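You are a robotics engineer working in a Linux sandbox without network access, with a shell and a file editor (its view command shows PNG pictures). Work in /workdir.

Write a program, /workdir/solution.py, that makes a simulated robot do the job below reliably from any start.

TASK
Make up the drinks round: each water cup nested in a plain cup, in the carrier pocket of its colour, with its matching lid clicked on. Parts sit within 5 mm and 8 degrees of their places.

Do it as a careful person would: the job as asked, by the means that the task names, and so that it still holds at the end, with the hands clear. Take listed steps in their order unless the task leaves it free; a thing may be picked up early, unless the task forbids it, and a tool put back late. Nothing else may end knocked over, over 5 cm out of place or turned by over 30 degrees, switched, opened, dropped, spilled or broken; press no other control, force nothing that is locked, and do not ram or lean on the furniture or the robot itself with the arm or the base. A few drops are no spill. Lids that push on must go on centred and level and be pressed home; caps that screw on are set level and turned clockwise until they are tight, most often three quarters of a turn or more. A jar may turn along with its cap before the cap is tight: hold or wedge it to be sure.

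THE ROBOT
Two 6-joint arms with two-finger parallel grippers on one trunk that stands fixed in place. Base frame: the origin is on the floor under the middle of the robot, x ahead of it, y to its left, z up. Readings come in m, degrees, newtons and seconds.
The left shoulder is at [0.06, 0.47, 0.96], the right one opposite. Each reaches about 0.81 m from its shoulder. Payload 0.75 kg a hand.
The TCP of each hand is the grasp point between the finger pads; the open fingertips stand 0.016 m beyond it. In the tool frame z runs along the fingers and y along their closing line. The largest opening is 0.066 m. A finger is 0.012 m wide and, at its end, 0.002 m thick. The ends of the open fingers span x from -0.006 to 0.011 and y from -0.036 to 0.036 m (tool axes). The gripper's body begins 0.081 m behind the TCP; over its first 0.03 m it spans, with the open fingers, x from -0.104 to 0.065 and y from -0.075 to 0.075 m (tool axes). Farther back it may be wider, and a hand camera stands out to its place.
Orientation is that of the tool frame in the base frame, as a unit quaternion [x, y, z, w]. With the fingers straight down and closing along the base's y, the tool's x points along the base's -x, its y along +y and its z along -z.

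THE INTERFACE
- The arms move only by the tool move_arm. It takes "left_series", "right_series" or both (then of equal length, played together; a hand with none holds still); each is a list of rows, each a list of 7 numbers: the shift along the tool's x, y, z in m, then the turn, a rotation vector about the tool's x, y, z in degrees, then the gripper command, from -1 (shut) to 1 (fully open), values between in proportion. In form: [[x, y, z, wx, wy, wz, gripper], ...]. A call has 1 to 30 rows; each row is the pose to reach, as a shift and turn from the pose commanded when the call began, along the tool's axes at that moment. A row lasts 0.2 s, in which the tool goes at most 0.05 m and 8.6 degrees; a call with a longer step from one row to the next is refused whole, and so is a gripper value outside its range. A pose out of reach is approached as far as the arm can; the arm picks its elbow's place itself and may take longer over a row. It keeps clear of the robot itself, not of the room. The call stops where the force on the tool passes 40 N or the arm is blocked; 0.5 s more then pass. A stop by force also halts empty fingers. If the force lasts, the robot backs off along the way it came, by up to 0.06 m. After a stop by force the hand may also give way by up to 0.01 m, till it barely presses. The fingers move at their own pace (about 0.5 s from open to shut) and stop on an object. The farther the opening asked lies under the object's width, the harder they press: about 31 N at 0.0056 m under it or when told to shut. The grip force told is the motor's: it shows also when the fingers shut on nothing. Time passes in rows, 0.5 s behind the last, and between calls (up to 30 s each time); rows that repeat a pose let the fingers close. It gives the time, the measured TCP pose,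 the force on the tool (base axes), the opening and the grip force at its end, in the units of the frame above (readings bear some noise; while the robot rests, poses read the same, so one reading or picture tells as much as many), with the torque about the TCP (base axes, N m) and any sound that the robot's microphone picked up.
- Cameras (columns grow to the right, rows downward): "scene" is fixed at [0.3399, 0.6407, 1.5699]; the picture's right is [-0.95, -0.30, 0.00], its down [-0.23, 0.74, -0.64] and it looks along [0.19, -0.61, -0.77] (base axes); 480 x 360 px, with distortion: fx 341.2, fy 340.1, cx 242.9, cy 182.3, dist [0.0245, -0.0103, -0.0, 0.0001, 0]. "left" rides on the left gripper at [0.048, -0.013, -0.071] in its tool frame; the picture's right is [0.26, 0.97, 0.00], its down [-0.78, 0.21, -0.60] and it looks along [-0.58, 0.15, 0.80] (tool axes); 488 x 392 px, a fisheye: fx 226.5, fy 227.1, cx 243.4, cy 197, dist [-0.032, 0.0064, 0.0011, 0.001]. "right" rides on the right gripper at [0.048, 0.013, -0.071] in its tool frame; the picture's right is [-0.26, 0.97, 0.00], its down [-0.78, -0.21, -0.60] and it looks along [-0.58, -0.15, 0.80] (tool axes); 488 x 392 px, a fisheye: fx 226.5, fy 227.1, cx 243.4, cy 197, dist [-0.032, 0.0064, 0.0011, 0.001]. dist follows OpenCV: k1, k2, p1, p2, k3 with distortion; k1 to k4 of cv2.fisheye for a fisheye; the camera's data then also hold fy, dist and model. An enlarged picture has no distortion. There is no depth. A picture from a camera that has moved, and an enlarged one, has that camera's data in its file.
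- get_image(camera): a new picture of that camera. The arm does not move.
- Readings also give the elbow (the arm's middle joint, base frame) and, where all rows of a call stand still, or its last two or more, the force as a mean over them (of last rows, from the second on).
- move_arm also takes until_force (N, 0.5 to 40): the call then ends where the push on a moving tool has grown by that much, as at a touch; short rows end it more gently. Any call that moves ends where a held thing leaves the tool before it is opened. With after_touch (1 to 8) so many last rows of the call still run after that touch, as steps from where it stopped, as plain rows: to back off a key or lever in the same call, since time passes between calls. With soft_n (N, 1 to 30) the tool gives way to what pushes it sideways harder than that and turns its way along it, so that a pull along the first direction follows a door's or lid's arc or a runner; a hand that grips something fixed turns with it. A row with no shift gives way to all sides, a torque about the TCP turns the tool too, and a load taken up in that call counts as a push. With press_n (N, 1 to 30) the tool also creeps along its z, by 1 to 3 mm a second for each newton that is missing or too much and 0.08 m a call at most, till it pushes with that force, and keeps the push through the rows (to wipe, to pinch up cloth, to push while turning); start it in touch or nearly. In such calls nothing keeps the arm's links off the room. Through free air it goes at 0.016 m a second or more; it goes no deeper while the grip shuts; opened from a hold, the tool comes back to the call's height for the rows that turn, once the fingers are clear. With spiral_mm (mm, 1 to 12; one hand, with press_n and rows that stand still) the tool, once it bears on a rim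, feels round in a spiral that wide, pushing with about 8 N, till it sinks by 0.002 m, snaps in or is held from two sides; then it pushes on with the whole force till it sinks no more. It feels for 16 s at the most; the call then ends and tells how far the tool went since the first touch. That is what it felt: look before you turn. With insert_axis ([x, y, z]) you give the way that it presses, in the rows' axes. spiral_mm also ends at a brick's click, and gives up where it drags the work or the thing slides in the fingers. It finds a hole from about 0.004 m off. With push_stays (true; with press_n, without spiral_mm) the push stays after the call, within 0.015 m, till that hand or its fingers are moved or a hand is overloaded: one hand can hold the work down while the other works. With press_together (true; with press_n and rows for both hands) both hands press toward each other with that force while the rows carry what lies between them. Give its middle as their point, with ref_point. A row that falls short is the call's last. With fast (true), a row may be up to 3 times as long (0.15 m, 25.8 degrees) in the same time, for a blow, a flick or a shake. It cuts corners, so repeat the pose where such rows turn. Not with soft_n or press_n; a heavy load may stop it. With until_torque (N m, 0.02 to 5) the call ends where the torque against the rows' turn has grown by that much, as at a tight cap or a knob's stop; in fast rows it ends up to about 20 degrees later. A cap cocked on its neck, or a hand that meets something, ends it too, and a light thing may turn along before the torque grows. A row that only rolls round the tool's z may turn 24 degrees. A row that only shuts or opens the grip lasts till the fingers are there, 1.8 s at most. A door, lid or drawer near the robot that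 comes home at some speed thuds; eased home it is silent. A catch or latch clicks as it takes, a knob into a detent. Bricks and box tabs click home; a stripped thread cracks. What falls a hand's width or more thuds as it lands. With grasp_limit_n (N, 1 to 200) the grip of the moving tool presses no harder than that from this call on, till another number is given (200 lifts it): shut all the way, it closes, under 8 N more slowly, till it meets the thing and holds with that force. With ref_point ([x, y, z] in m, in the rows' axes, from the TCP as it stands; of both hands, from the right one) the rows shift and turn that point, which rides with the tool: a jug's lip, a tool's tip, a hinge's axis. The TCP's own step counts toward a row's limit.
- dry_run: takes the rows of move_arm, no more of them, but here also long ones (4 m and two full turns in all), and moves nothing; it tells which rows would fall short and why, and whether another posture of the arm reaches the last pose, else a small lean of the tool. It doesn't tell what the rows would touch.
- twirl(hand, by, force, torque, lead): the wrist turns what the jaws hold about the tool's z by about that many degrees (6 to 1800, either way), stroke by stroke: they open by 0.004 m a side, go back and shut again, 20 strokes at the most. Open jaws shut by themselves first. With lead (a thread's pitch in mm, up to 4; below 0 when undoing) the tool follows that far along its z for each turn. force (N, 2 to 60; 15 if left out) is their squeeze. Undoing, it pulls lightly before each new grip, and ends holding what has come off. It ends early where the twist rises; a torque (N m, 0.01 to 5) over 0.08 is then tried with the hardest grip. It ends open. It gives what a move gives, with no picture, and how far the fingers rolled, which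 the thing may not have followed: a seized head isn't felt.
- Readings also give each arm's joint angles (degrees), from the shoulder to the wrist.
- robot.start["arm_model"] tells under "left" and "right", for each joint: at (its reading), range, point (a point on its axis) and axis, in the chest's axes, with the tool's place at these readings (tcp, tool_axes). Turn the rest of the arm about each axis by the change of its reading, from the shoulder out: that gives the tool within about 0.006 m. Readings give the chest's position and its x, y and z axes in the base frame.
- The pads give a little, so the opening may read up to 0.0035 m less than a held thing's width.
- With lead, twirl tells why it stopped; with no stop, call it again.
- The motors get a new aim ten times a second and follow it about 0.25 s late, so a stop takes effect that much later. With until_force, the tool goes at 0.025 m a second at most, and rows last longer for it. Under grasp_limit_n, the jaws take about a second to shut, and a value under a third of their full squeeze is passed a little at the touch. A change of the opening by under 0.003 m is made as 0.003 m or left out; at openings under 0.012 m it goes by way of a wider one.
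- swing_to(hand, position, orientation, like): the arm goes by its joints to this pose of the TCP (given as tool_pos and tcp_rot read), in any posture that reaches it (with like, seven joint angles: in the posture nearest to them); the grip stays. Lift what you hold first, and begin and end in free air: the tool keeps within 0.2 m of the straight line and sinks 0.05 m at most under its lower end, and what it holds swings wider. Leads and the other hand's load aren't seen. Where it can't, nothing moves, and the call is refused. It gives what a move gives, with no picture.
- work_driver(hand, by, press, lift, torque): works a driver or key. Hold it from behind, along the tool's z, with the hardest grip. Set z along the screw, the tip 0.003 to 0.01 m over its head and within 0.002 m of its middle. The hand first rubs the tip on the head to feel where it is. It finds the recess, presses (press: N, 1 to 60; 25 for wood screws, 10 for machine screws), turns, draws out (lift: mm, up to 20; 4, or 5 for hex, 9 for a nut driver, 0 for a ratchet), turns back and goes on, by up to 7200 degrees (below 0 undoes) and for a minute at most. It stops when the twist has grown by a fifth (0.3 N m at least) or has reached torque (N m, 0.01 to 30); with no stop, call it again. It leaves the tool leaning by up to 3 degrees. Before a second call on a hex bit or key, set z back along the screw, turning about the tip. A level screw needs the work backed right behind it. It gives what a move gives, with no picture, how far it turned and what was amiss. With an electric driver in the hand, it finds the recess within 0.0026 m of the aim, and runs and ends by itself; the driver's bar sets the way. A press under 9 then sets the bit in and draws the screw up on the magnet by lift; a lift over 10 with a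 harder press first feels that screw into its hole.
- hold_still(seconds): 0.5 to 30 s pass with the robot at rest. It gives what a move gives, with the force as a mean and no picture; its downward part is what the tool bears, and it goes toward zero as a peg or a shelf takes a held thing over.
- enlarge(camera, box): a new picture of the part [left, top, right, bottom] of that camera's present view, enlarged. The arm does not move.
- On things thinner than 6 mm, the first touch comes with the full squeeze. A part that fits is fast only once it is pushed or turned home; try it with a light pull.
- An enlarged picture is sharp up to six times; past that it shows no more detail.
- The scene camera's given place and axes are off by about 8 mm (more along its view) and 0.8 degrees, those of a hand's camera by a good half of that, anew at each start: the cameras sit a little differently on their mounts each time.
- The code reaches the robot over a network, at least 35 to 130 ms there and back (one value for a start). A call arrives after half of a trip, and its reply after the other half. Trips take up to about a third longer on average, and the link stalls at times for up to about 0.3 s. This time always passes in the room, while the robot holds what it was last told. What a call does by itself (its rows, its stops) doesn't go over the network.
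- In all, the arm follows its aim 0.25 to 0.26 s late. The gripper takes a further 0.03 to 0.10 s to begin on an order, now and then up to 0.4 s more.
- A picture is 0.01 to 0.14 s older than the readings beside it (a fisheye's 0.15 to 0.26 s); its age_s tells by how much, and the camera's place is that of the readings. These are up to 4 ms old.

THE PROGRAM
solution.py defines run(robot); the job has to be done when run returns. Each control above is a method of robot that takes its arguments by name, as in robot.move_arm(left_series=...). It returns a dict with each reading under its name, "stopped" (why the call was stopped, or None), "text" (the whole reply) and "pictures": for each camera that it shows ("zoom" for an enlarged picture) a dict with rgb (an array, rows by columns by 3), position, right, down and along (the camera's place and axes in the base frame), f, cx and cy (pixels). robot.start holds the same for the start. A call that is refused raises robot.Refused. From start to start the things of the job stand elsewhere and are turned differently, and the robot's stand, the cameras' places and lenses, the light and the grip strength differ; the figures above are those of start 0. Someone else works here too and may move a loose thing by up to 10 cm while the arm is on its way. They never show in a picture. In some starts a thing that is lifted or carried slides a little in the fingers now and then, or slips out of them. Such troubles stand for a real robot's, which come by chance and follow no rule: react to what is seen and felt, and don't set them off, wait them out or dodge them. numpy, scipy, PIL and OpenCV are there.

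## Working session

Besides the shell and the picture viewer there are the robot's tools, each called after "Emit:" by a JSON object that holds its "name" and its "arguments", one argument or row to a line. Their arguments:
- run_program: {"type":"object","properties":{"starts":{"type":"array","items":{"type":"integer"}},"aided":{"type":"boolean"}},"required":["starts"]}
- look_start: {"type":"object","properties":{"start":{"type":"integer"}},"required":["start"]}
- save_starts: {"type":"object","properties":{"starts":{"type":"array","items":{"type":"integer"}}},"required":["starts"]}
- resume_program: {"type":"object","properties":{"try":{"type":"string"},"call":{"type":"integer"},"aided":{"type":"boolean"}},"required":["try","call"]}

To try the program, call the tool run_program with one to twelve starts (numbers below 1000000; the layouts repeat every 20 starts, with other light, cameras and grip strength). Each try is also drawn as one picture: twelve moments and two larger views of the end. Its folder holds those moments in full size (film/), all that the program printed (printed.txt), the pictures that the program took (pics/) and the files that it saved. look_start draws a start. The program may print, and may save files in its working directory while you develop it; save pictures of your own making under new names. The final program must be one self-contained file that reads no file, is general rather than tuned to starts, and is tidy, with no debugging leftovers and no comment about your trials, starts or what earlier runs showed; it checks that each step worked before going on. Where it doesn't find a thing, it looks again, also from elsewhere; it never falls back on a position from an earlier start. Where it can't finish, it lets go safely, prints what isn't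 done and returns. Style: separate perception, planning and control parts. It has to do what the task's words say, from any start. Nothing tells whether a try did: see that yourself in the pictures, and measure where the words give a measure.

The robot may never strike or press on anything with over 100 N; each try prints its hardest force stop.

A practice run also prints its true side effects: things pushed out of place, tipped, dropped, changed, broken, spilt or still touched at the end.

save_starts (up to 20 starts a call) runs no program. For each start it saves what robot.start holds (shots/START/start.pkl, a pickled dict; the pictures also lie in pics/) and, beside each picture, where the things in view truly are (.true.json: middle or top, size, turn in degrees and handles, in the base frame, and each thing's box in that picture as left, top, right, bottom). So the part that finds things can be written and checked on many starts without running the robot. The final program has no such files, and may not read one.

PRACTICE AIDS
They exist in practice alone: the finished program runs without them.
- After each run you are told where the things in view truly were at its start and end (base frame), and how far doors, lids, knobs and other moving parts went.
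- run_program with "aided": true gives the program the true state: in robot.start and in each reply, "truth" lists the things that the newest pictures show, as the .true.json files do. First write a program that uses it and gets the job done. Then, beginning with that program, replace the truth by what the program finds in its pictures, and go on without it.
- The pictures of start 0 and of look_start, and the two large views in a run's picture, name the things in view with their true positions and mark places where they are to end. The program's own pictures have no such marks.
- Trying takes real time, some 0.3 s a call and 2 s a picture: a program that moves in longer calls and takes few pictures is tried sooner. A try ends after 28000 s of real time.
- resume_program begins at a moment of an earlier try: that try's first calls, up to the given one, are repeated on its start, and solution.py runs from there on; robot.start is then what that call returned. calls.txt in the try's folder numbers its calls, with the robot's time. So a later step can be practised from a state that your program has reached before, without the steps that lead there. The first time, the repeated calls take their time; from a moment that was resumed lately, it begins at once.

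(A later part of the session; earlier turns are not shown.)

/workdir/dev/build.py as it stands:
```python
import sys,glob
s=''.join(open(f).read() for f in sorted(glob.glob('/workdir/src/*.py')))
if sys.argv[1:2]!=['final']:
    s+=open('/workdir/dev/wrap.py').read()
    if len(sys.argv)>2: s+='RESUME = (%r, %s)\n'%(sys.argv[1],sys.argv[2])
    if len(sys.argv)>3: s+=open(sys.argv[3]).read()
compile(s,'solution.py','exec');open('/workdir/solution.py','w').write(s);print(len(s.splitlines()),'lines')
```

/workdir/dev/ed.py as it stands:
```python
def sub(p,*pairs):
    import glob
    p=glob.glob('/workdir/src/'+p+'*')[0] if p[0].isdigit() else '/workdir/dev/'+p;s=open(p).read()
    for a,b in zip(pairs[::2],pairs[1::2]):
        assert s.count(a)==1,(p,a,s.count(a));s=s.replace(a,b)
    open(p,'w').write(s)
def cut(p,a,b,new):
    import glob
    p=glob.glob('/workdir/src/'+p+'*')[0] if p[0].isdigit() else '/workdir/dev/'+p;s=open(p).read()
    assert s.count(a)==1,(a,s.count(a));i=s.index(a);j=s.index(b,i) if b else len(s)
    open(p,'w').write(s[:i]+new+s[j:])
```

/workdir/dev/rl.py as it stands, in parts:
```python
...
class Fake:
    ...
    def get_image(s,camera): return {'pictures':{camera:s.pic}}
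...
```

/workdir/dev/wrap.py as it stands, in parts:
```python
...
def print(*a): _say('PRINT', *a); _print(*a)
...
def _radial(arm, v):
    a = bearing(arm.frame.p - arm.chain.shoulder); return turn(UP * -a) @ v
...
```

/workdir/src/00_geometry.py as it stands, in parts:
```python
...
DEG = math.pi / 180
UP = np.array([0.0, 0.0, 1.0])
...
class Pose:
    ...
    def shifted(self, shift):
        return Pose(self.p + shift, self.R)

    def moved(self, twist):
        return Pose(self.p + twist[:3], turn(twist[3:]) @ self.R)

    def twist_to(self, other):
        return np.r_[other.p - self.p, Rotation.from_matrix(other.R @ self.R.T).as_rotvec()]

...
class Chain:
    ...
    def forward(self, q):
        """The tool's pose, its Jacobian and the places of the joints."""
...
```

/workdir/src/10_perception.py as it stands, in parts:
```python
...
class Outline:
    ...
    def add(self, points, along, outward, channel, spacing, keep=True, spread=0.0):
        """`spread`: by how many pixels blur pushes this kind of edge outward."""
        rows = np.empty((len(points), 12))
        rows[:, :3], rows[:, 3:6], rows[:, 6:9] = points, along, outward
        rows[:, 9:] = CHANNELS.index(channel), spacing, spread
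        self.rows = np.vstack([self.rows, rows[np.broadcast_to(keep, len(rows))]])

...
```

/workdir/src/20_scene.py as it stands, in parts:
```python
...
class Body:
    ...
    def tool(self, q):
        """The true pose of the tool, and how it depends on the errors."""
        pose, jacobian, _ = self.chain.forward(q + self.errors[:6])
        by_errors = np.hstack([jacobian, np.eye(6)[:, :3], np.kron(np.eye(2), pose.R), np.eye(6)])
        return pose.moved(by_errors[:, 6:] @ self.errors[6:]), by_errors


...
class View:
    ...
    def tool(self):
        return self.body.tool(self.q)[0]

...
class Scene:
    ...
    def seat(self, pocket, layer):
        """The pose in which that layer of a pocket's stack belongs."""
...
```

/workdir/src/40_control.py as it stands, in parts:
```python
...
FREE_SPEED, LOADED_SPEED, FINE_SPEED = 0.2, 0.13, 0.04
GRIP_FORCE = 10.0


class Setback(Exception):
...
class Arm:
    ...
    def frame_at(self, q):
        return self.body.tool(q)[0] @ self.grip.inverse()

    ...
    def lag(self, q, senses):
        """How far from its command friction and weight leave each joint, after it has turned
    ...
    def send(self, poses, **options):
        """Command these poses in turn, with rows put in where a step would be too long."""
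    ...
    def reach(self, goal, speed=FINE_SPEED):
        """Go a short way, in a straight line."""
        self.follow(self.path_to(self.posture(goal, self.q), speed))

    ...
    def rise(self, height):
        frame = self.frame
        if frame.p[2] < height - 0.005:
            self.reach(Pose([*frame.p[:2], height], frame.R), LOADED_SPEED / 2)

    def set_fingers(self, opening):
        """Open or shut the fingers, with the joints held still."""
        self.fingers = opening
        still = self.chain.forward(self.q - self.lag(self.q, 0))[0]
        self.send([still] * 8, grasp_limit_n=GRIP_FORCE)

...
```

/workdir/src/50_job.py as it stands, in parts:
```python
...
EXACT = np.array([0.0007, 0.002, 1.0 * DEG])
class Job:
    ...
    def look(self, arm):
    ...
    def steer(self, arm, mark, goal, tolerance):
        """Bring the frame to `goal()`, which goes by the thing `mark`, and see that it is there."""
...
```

```bash
cd /workdir/dev; python3 - <<'E'
from ed import *
sub('40','GRIP_FORCE = 10.0\n','GRIP_FORCE = 10.0\nSTIFFNESS = np.array([0.75, 4.0, 3.5, 0.6, 1.5, 0.4]) / DEG  # of the joints, in N m per radian\n',
'''    def set_fingers(self, opening):''','''    def push(self, q, force):
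        """Press straight down at the frame, by commanding the soft joints beyond the posture `q`."""
        lever = self.frame_at(q).p - self.body.tool(q)[0].p
        torques = -force * np.r_[UP, np.cross(lever, UP)] @ self.chain.forward(q)[1]
        command = q - self.lag(q, np.array([0, 1, 0, 0, 0, 0])) + torques / STIFFNESS
        pose = self.chain.forward(command)[0]
        self.send([self.command.moved(self.command.twist_to(pose) / 2)] + [pose] * 3)

    def set_fingers(self, opening):''')
E
cat > e3.py <<'E'
def lidstate(job,arm,tag,q):
    R=arm.robot; seat=job._seat; d=seat.twist_to(arm.frame)
    T=[t for t in (R.truth or []) if t['name'] in('cup lid','water cup') and t['centre'][2]>.8 and abs(t['centre'][0]-.528)+abs(t['centre'][1]+.027)<.03]
    print(tag,_radial(arm,d[:3])*1000,_radial(arm,d[3:])/DEG,'F',_radial(arm,np.array(arm.reply[arm.hand+'_ft_force'])),'dq',np.round((arm.q-q)/DEG,2).tolist(),arm.reply.get('heard'),[(t['centre'],t['tilt']) for t in T])
def experiment(job, hand, pocket, R):
    arm=job.arms[hand]; arm.held.pinch=arm.grip.R[:,1]; scene=job.scene
    job.look(arm); snapped=False
    for off in (.0045,.003,.002,0):
        goal=lambda h:(lambda: scene.seat(2,2).shifted(h*UP+off*np.array([-.6,.8,0])))
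        job.steer(arm,scene.stacks[2][1],goal(.010),EXACT*1.3); job._seat=scene.seat(2,2); lidstate(job,arm,'hover %g'%off,arm.q)
        arm.reach(goal(.005)()); q=arm.q.copy(); lidstate(job,arm,' near',q)
        for f in (2,4,6,8,11,14):
            arm.push(q,f); snapped|=bool(arm.reply.get('heard')); R.get_image(camera=hand); lidstate(job,arm,' f%d'%f,q)
        arm.push(q,1);lidstate(job,arm,' relax',q)
        if snapped: break
    arm.set_fingers(.059); t=arm.held; arm.held=None; t.pinch=np.zeros(3); t.pose=scene.seat(2,2); scene.add(t,scene.IN_CARRIER); scene.stacks[2].append(t)
    arm.rise(.87); job.look(arm); print(scene.seat(2,2).twist_to(t.pose)*[1e3,1e3,1e3,57,57,57],t.match)
E
python3 build.py 009_start14 209 e3.py
```

```text
1719 lines
```

Emit:
{"name": "resume_program", "arguments": {
  "try": "009_start14",
  "call": 209,
  "aided": true
}}

```text
start 14: the program ran to its end; ended at 421 s after 55 calls; force stops 0; side effects: none; picture: runs/011_start14/film.png
truly, at the start (base frame, m): cup carrier middle [0.487, 0.016, 0.771], turned -91.0 degrees; plain cup middle [0.512, 0.178, 0.786], turned 167.0 degrees; water cup middle [0.306, -0.217, 0.786], turned -156.0 degrees; plain cup middle [0.502, 0.358, 0.786], turned 133.0 degrees; water cup middle [0.418, -0.154, 0.786], turned 165.0 degrees; plain cup middle [0.319, 0.298, 0.786], turned -172.0 degrees; water cup middle [0.474, -0.296, 0.786], turned -95.0 degrees; plain cup middle [0.4, 0.322, 0.786], turned -91.0 degrees; water cup middle [0.553, -0.184, 0.786], turned 99.0 degrees; cup lid middle [0.327, -0.036, 0.763], turned -1.0 degrees; cup lid middle [0.335, 0.152, 0.763], turned -91.0 degrees; cup lid middle [0.332, -0.118, 0.763], turned -91.0 degrees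; cup lid middle [0.334, 0.062, 0.763], turned -91.0 degrees; drinks tray middle [0.442, 0.016, 0.754], turned -91.0 degrees; drinks leaflet middle [0.75, 0.108, 0.883], turned -97.0 degrees
truly, at the end (base frame, m): cup carrier middle [0.481, 0.018, 0.771], turned -93.0 degrees; plain cup middle [0.524, -0.03, 0.79], turned 152.0 degrees; water cup middle [0.529, 0.06, 0.803], turned -152.0 degrees; plain cup middle [0.529, 0.06, 0.79], turned 100.0 degrees; water cup middle [0.524, -0.03, 0.801], turned 170.0 degrees; plain cup middle [0.437, 0.066, 0.79], turned 161.0 degrees; water cup middle [0.437, 0.066, 0.803], turned -73.0 degrees; plain cup middle [0.432, -0.026, 0.79], turned -131.0 degrees; water cup middle [0.432, -0.026, 0.803], turned 121.0 degrees; cup lid middle [0.327, -0.037, 0.763], turned -1.0 degrees; cup lid middle [0.524, -0.03, 0.837], turned -91.0 degrees; cup lid middle [0.332, -0.118, 0.763], turned -91.0 degrees; cup lid middle [0.334, 0.062, 0.763], turned -91.0 degrees; drinks tray middle [0.442, 0.016, 0.754], turned -91.0 degrees; drinks leaflet middle [0.75, 0.108, 0.883], turned -97.0 degrees
 -0. ] F [-5.   0.1  7.2] dq [-0.01, 0.1, -0.08, -0.23, 0.04, -0.22] None [([0.525, -0.03, 0.803], 1), ([0.524, -0.028, 0.842], 1)]
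 f6 [0.4 1.9 3.3] [-0.4 -0.1  0.1] F [-1.1  0.3 10.1] dq [-0.04, 0.1, -0.03, -0.1, 0.03, -0.5] None [([0.525, -0.031, 0.803], 1), ([0.524, -0.029, 0.842], 1)]
 f8 [0.4 1.3 2.9] [-0.8 -0.2  0.4] F [ 9.6 -1.4 11.7] dq [-0.05, 0.11, 0.04, -0.22, -0.1, -0.9] None [([0.525, -0.031, 0.803], 1), ([0.524, -0.029, 0.841], 1)]
 f11 [-0.1  0.9  2.4] [-1.2  0.   0.4] F [-0.3 -0.5 14.6] dq [0.07, 0.12, -0.05, -1.21, 0.04, -0.11] None [([0.525, -0.031, 0.803], 1), ([0.524, -0.029, 0.841], 2)]
 f14 [-0.3  1.2  2.3] [-1.1 -0.1  0.8] F [ 9.7 -1.2 19.4] dq [-0.03, 0.1, 0.05, -0.47, 0.08, -1.16] None [([0.525, -0.031, 0.803], 1), ([0.523, -0.029, 0.841], 2)]
 relax [0.5 2.  3.3] [-0.4 -0.2  0. ] F [-10.1   1.9   4.9] dq [-0.01, 0.04, 0.13, -0.08, -0.22, -0.44] None [([0.525, -0.031, 0.803], 1), ([0.523, -0.029, 0.841], 2)]
hover 0.002 [-0.1  1.8  9.5] [-0.4  1.6 -0.1] F [-0.2 -0.2 -7.1] dq [0.0, 0.0, 0.0, 0.0, 0.0, 0.0] None [([0.524, -0.03, 0.803], 0), ([0.523, -0.029, 0.848], 1)]
 near [0.5 1.4 5.4] [-0.1  0.  -0.2] F [17.4 -0.5 -3.6] dq [0.0, 0.0, 0.0, 0.0, 0.0, 0.0] None [([0.524, -0.03, 0.803], 0), ([0.523, -0.029, 0.848], 1)]
 f2 [-1.   1.   1.3] [-0.2  0.2  0. ] F [-4.7  0.8  3.5] dq [-0.08, 0.21, 0.35, 0.42, -0.2, -0.68] None [([0.524, -0.03, 0.803], 0), ([0.523, -0.031, 0.84], 1)]
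 f4 [-1.7  0.6  0.7] [-0.3  0.5 -0.1] F [-0.3  0.7  6.1] dq [-0.05, 0.22, 0.31, -0.18, -0.02, -0.02] None [([0.523, -0.031, 0.802], 1), ([0.523, -0.031, 0.839], 1)]
 f6 [-1.8  1.   0.5] [-0.3  0.4  0.1] F [-0.8 -0.4  6.1] dq [-0.07, 0.2, 0.47, 0.29, -0.18, -0.7] None [([0.523, -0.031, 0.802], 1), ([0.522, -0.031, 0.839], 1)]
 f8 [-2.6  0.3 -1.2] [-0.4  0.8 -0.2] F [-7.2  0.5  8.8] dq [-0.01, 0.33, 0.36, -0.64, 0.03, 0.4] snap [([0.523, -0.031, 0.802], 2), ([0.522, -0.032, 0.837], 2)]
 f11 [-2.6  0.4 -1.5] [-0.4  0.6  0.2] F [ 3.   0.1 10.7] dq [-0.12, 0.32, 0.52, 0.22, -0.09, -0.8] None [([0.523, -0.031, 0.801], 1), ([0.522, -0.032, 0.837], 2)]
 f14 [-3.  -0.2 -2.3] [-0.6  1.  -0. ] F [ 4.3 -0.6 15.1] dq [-0.06, 0.43, 0.33, -0.7, 0.14, 0.19] None [([0.523, -0.032, 0.801], 2), ([0.522, -0.033, 0.836], 2)]
 relax [-1.8  0.7 -1.1] [-0.2  0.6  0. ] F [-9.9  1.5  2. ] dq [-0.1, 0.44, 0.26, 0.18, -0.0, -0.44] None [([0.523, -0.032, 0.801], 2), ([0.522, -0.033, 0.836], 2)]
[-0.4  1.2 -1.5 -0.1  0.4  1.8] 0.9862937651367746
calls 264 looks 6 robot time 421.2 wall 225
```

```bash
cd /workdir; grep PRINT runs/011_start14/log.txt | cut -c1-220 | head -22;  grep -v PRINT runs/011_start14/log.txt | cut -c1-220
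```

```text
PRINT hover 0.0045 [ 0.3  4.1 10. ] [-0.1 -0.   0.4] F [-1.3 -0.5  3.4] dq [0.0, 0.0, 0.0, 0.0, 0.0, 0.0] None [([0.525, -0.03, 0.803], 0), ([0.522, -0.027, 0.848], 1)]
PRINT  near [0.7 4.3 5.1] [-0.2 -0.3 -0.2] F [ 2.3 -1.2  3.6] dq [0.0, 0.0, 0.0, 0.0, 0.0, 0.0] None [([0.525, -0.03, 0.803], 0), ([0.522, -0.027, 0.848], 1)]
PRINT  f2 [0.9 4.  3.8] [-0.4 -0.4 -0.1] F [ 3.9 -0.   5.7] dq [0.01, 0.09, 0.12, -0.02, -0.3, -0.2] None [([0.525, -0.03, 0.803], 0), ([0.522, -0.026, 0.842], 1)]
PRINT  f4 [0.9 3.9 3.6] [-0.5 -0.4  0.2] F [-7.1  0.2  7.5] dq [-0.03, 0.12, 0.1, 0.11, -0.26, -0.59] None [([0.525, -0.03, 0.803], 0), ([0.522, -0.026, 0.842], 1)]
PRINT  f6 [0.6 3.8 3.4] [-0.6 -0.3  0.1] F [-1.1  0.3  8.7] dq [0.0, 0.11, 0.14, -0.14, -0.28, -0.34] None [([0.525, -0.03, 0.803], 0), ([0.522, -0.026, 0.842], 1)]
PRINT  f8 [-0.3  3.9  2.6] [-0.7 -0.1  0.3] F [ 5.  -0.1 11.7] dq [0.02, 0.12, 0.17, -0.21, -0.07, -0.51] None [([0.525, -0.03, 0.803], 1), ([0.522, -0.027, 0.841], 2)]
PRINT  f11 [-1.   3.4  1.5] [-0.8  0.   0.4] F [ 6.7  0.2 14.2] dq [-0.01, 0.14, 0.29, -0.3, -0.06, -0.6] None [([0.525, -0.031, 0.803], 1), ([0.521, -0.027, 0.841], 3)]
PRINT  f14 [-1.4  3.3  1.2] [-1.   0.1  0.6] F [ 1.1  0.7 16.4] dq [-0.02, 0.16, 0.26, -0.37, 0.1, -0.8] None [([0.525, -0.031, 0.803], 1), ([0.521, -0.028, 0.841], 3)]
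PRINT  relax [-0.5  3.8  1.8] [-0.6 -0.2  0.3] F [-4.7  0.7  3.5] dq [-0.03, 0.13, 0.34, 0.06, -0.25, -0.68] None [([0.525, -0.031, 0.803], 1), ([0.521, -0.028, 0.841], 3)]
PRINT hover 0.003 [ 1.   2.9 11.8] [-0.4  0.  -0.2] F [ 9.5 -0.3  0.2] dq [0.0, 0.0, 0.0, 0.0, 0.0, 0.0] None [([0.525, -0.03, 0.803], 0), ([0.523, -0.028, 0.85], 1)]
PRINT  near [0.6 2.6 4.3] [-0.1 -0.1 -0.3] F [-5.4  1.5  2.5] dq [0.0, 0.0, 0.0, 0.0, 0.0, 0.0] None [([0.525, -0.03, 0.803], 0), ([0.523, -0.028, 0.85], 1)]
PRINT  f2 [0.6 2.5 3.9] [-0.1 -0.2 -0.1] F [ 2.5 -0.7  6.6] dq [-0.04, 0.06, -0.03, 0.14, 0.03, -0.4] None [([0.525, -0.03, 0.803], 0), ([0.524, -0.028, 0.842], 0)]
PRINT  f4 [0.6 2.1 3.5] [-0.4 -0.1 -0. ] F [-5.   0.1  7.2] dq [-0.01, 0.1, -0.08, -0.23, 0.04, -0.22] None [([0.525, -0.03, 0.803], 1), ([0.524, -0.028, 0.842], 1)]
PRINT  f6 [0.4 1.9 3.3] [-0.4 -0.1  0.1] F [-1.1  0.3 10.1] dq [-0.04, 0.1, -0.03, -0.1, 0.03, -0.5] None [([0.525, -0.031, 0.803], 1), ([0.524, -0.029, 0.842], 1)]
PRINT  f8 [0.4 1.3 2.9] [-0.8 -0.2  0.4] F [ 9.6 -1.4 11.7] dq [-0.05, 0.11, 0.04, -0.22, -0.1, -0.9] None [([0.525, -0.031, 0.803], 1), ([0.524, -0.029, 0.841], 1)]
PRINT  f11 [-0.1  0.9  2.4] [-1.2  0.   0.4] F [-0.3 -0.5 14.6] dq [0.07, 0.12, -0.05, -1.21, 0.04, -0.11] None [([0.525, -0.031, 0.803], 1), ([0.524, -0.029, 0.841], 2)]
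PRINT  f14 [-0.3  1.2  2.3] [-1.1 -0.1  0.8] F [ 9.7 -1.2 19.4] dq [-0.03, 0.1, 0.05, -0.47, 0.08, -1.16] None [([0.525, -0.031, 0.803], 1), ([0.523, -0.029, 0.841], 2)]
PRINT  relax [0.5 2.  3.3] [-0.4 -0.2  0. ] F [-10.1   1.9   4.9] dq [-0.01, 0.04, 0.13, -0.08, -0.22, -0.44] None [([0.525, -0.031, 0.803], 1), ([0.523, -0.029, 0.841], 2)]
PRINT hover 0.002 [-0.1  1.8  9.5] [-0.4  1.6 -0.1] F [-0.2 -0.2 -7.1] dq [0.0, 0.0, 0.0, 0.0, 0.0, 0.0] None [([0.524, -0.03, 0.803], 0), ([0.523, -0.029, 0.848], 1)]
PRINT  near [0.5 1.4 5.4] [-0.1  0.  -0.2] F [17.4 -0.5 -3.6] dq [0.0, 0.0, 0.0, 0.0, 0.0, 0.0] None [([0.524, -0.03, 0.803], 0), ([0.523, -0.029, 0.848], 1)]
PRINT  f2 [-1.   1.   1.3] [-0.2  0.2  0. ] F [-4.7  0.8  3.5] dq [-0.08, 0.21, 0.35, 0.42, -0.2, -0.68] None [([0.524, -0.03, 0.803], 0), ([0.523, -0.031, 0.84], 1)]
PRINT  f4 [-1.7  0.6  0.7] [-0.3  0.5 -0.1] F [-0.3  0.7  6.1] dq [-0.05, 0.22, 0.31, -0.18, -0.02, -0.02] None [([0.523, -0.031, 0.802], 1), ([0.523, -0.031, 0.839], 1)]
  #210 LOOK0 r t0 [ 0.3 -1.4  0.7] [ 0.  -0.  -0.1] HELD 0.97 sq0.006 [-1.1 -0.2 -1.1] [ 0.   0.2 -0. ] C:95 pc:75 pc:75 ywc:100 gwc:100 
   #211 r move n1 err [-0.  -1.2  2.1] [-0.1  0.1  0.3] want [0.65, 0.06, -0.26, -0.29, 0.07, 0.73] miss [-0.14, -0.11, -0.28, -0.06, 0.53, -0.28] F [-6.5, -5.6, -2.1]
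   #212 r move n1 err [ 0.5 -0.5  1.2] [-0.2 -0.   0.3] want [0.14, 0.11, 0.29, 0.03, -0.54, 0.32] miss [-0.05, 0.01, -0.27, -0.05, 0.27, -0.27] F [-0.6, -1.3, 3.4]
  #213 LOOK1 r t373 [-0.5  0.2 -1.2] [ 0.  -0.   0.1] HELD 1.00 sq0.004 [ 0. -0. -0.] [0.1 0.  0. ] C:96 pc:57 pc:69 bwc:79 ywc:100 gwc:100 
  steered z0.840 [-0.2 -0.4 -0. ] [-0.1 -0.   0.4] q [ 41.1  42.8  69.5  16.7  34.3 -31.4]
   #214 r move n1 err [ 0.2 -0.1  0.1] [-0.2 -0.3 -0.2] want [0.09, 0.44, 0.2, -0.03, -0.69, 0.36] miss [0.11, -0.16, 0.37, -0.36, -0.6, 0.32] F [2.5, 0.7, 3.6]
   #228 r move n3 err [-0.1 -0.2  0.4] [-0.  -0.2  0. ] want [-0.24, -0.42, -0.9, 0.14, 1.5, 0.49] miss [-0.02, -0.16, 0.32, 0.2, -0.37, -0.29] F [0.7, 0.5, -5.5]
  #229 LOOK2 r t388 [ 0.2  0.2 -0.1] [-0.  -0.   0.1] HELD 1.00 sq0.004 [ 0.1 -0.1  0.7] [-2.   0.5  0. ] C:96 pc:62 pc:74 bwc:83 ywc:100 gwc:100 
   #230 r move n1 err [ 0.8 -0.1  1.8] [-0.3 -0.  -0. ] want [-0.67, -0.02, 0.61, 3.82, -0.32, -2.36] miss [0.12, -0.03, -0.35, -0.81, 0.22, 0.69] F [7.0, 6.4, 0.2]
  #231 LOOK3 r t390 [-0.1  0.  -0. ] [ 0. -0.  0.] HELD 1.00 sq0.004 [-0.1 -0.  -0. ] [-0.  0. -0.] C:95 pc:68 pc:76 bwc:80 ywc:100 gwc:100 
  steered z0.839 [ 0.6 -0.1  1.8] [-0.4  0.  -0.2] q [ 40.4  42.6  70.1  19.7  33.8 -32.8]
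   #232 r move n1 err [ 0.2 -0.3 -0.7] [-0.1 -0.1 -0.2] want [-0.15, 0.49, 0.53, 1.38, -0.82, -1.39] miss [0.02, 0.01, 0.18, -0.06, -0.39, 0.12] F [-4.9, -2.7, 2.5]
   #246 r move n1 err [-0.8 -0.1 -0.6] [-0.   0.3 -0. ] want [-0.15, -0.48, -0.54, -0.04, 1.3, 0.42] miss [0.0, 0.02, -0.03, -0.23, 0.26, 0.25] F [0.0, -0.3, -7.1]
  #247 LOOK4 r t404 [0.3 0.  0.1] [-0.  0. -0.] HELD 0.98 sq0.004 [-0.2 -0.1 -0. ] [-0.3  1.2 -0. ] C:95 pc:66 pc:73 bwc:86 ywc:97 gwc:100 
  steered z0.839 [-0.4 -0.2 -0.5] [-0.4  1.6 -0.1] q [ 40.1  42.7  70.4  20.7  33.9 -33.9]
   #248 r move n1 err [ 0.2 -0.6  0.4] [-0.1  0.   0.1] want [-0.11, -0.21, 2.09, 2.85, -3.07, -2.84] miss [-0.03, 0.02, -0.14, -0.24, 0.12, 0.09] F [12.9, 11.7, -3.6]
   #255 ODD {'heard': 'snap'}
   #262 fingers 0.059 -> 0.0588 force 0.0 drift [ 0.4 -0.2  0.6]
   #263 r move n6 err [0.1 0.2 0.3] [-0.1 -0.1  0. ] want [-0.05, -3.36, -2.2, -3.09, 5.22, 3.56] miss [0.05, -0.08, 0.12, -0.07, -0.18, -0.02] F [1.9, 1.1, -6.0]
  #264 LOOK5 r t421 [ 0.2 -0.1 -0. ] [-0.1 -0.   0.1]  C:97 pc:35 pc:50 pc:47 rwc:100 ywc:100 gwc:100 bl:99 
```

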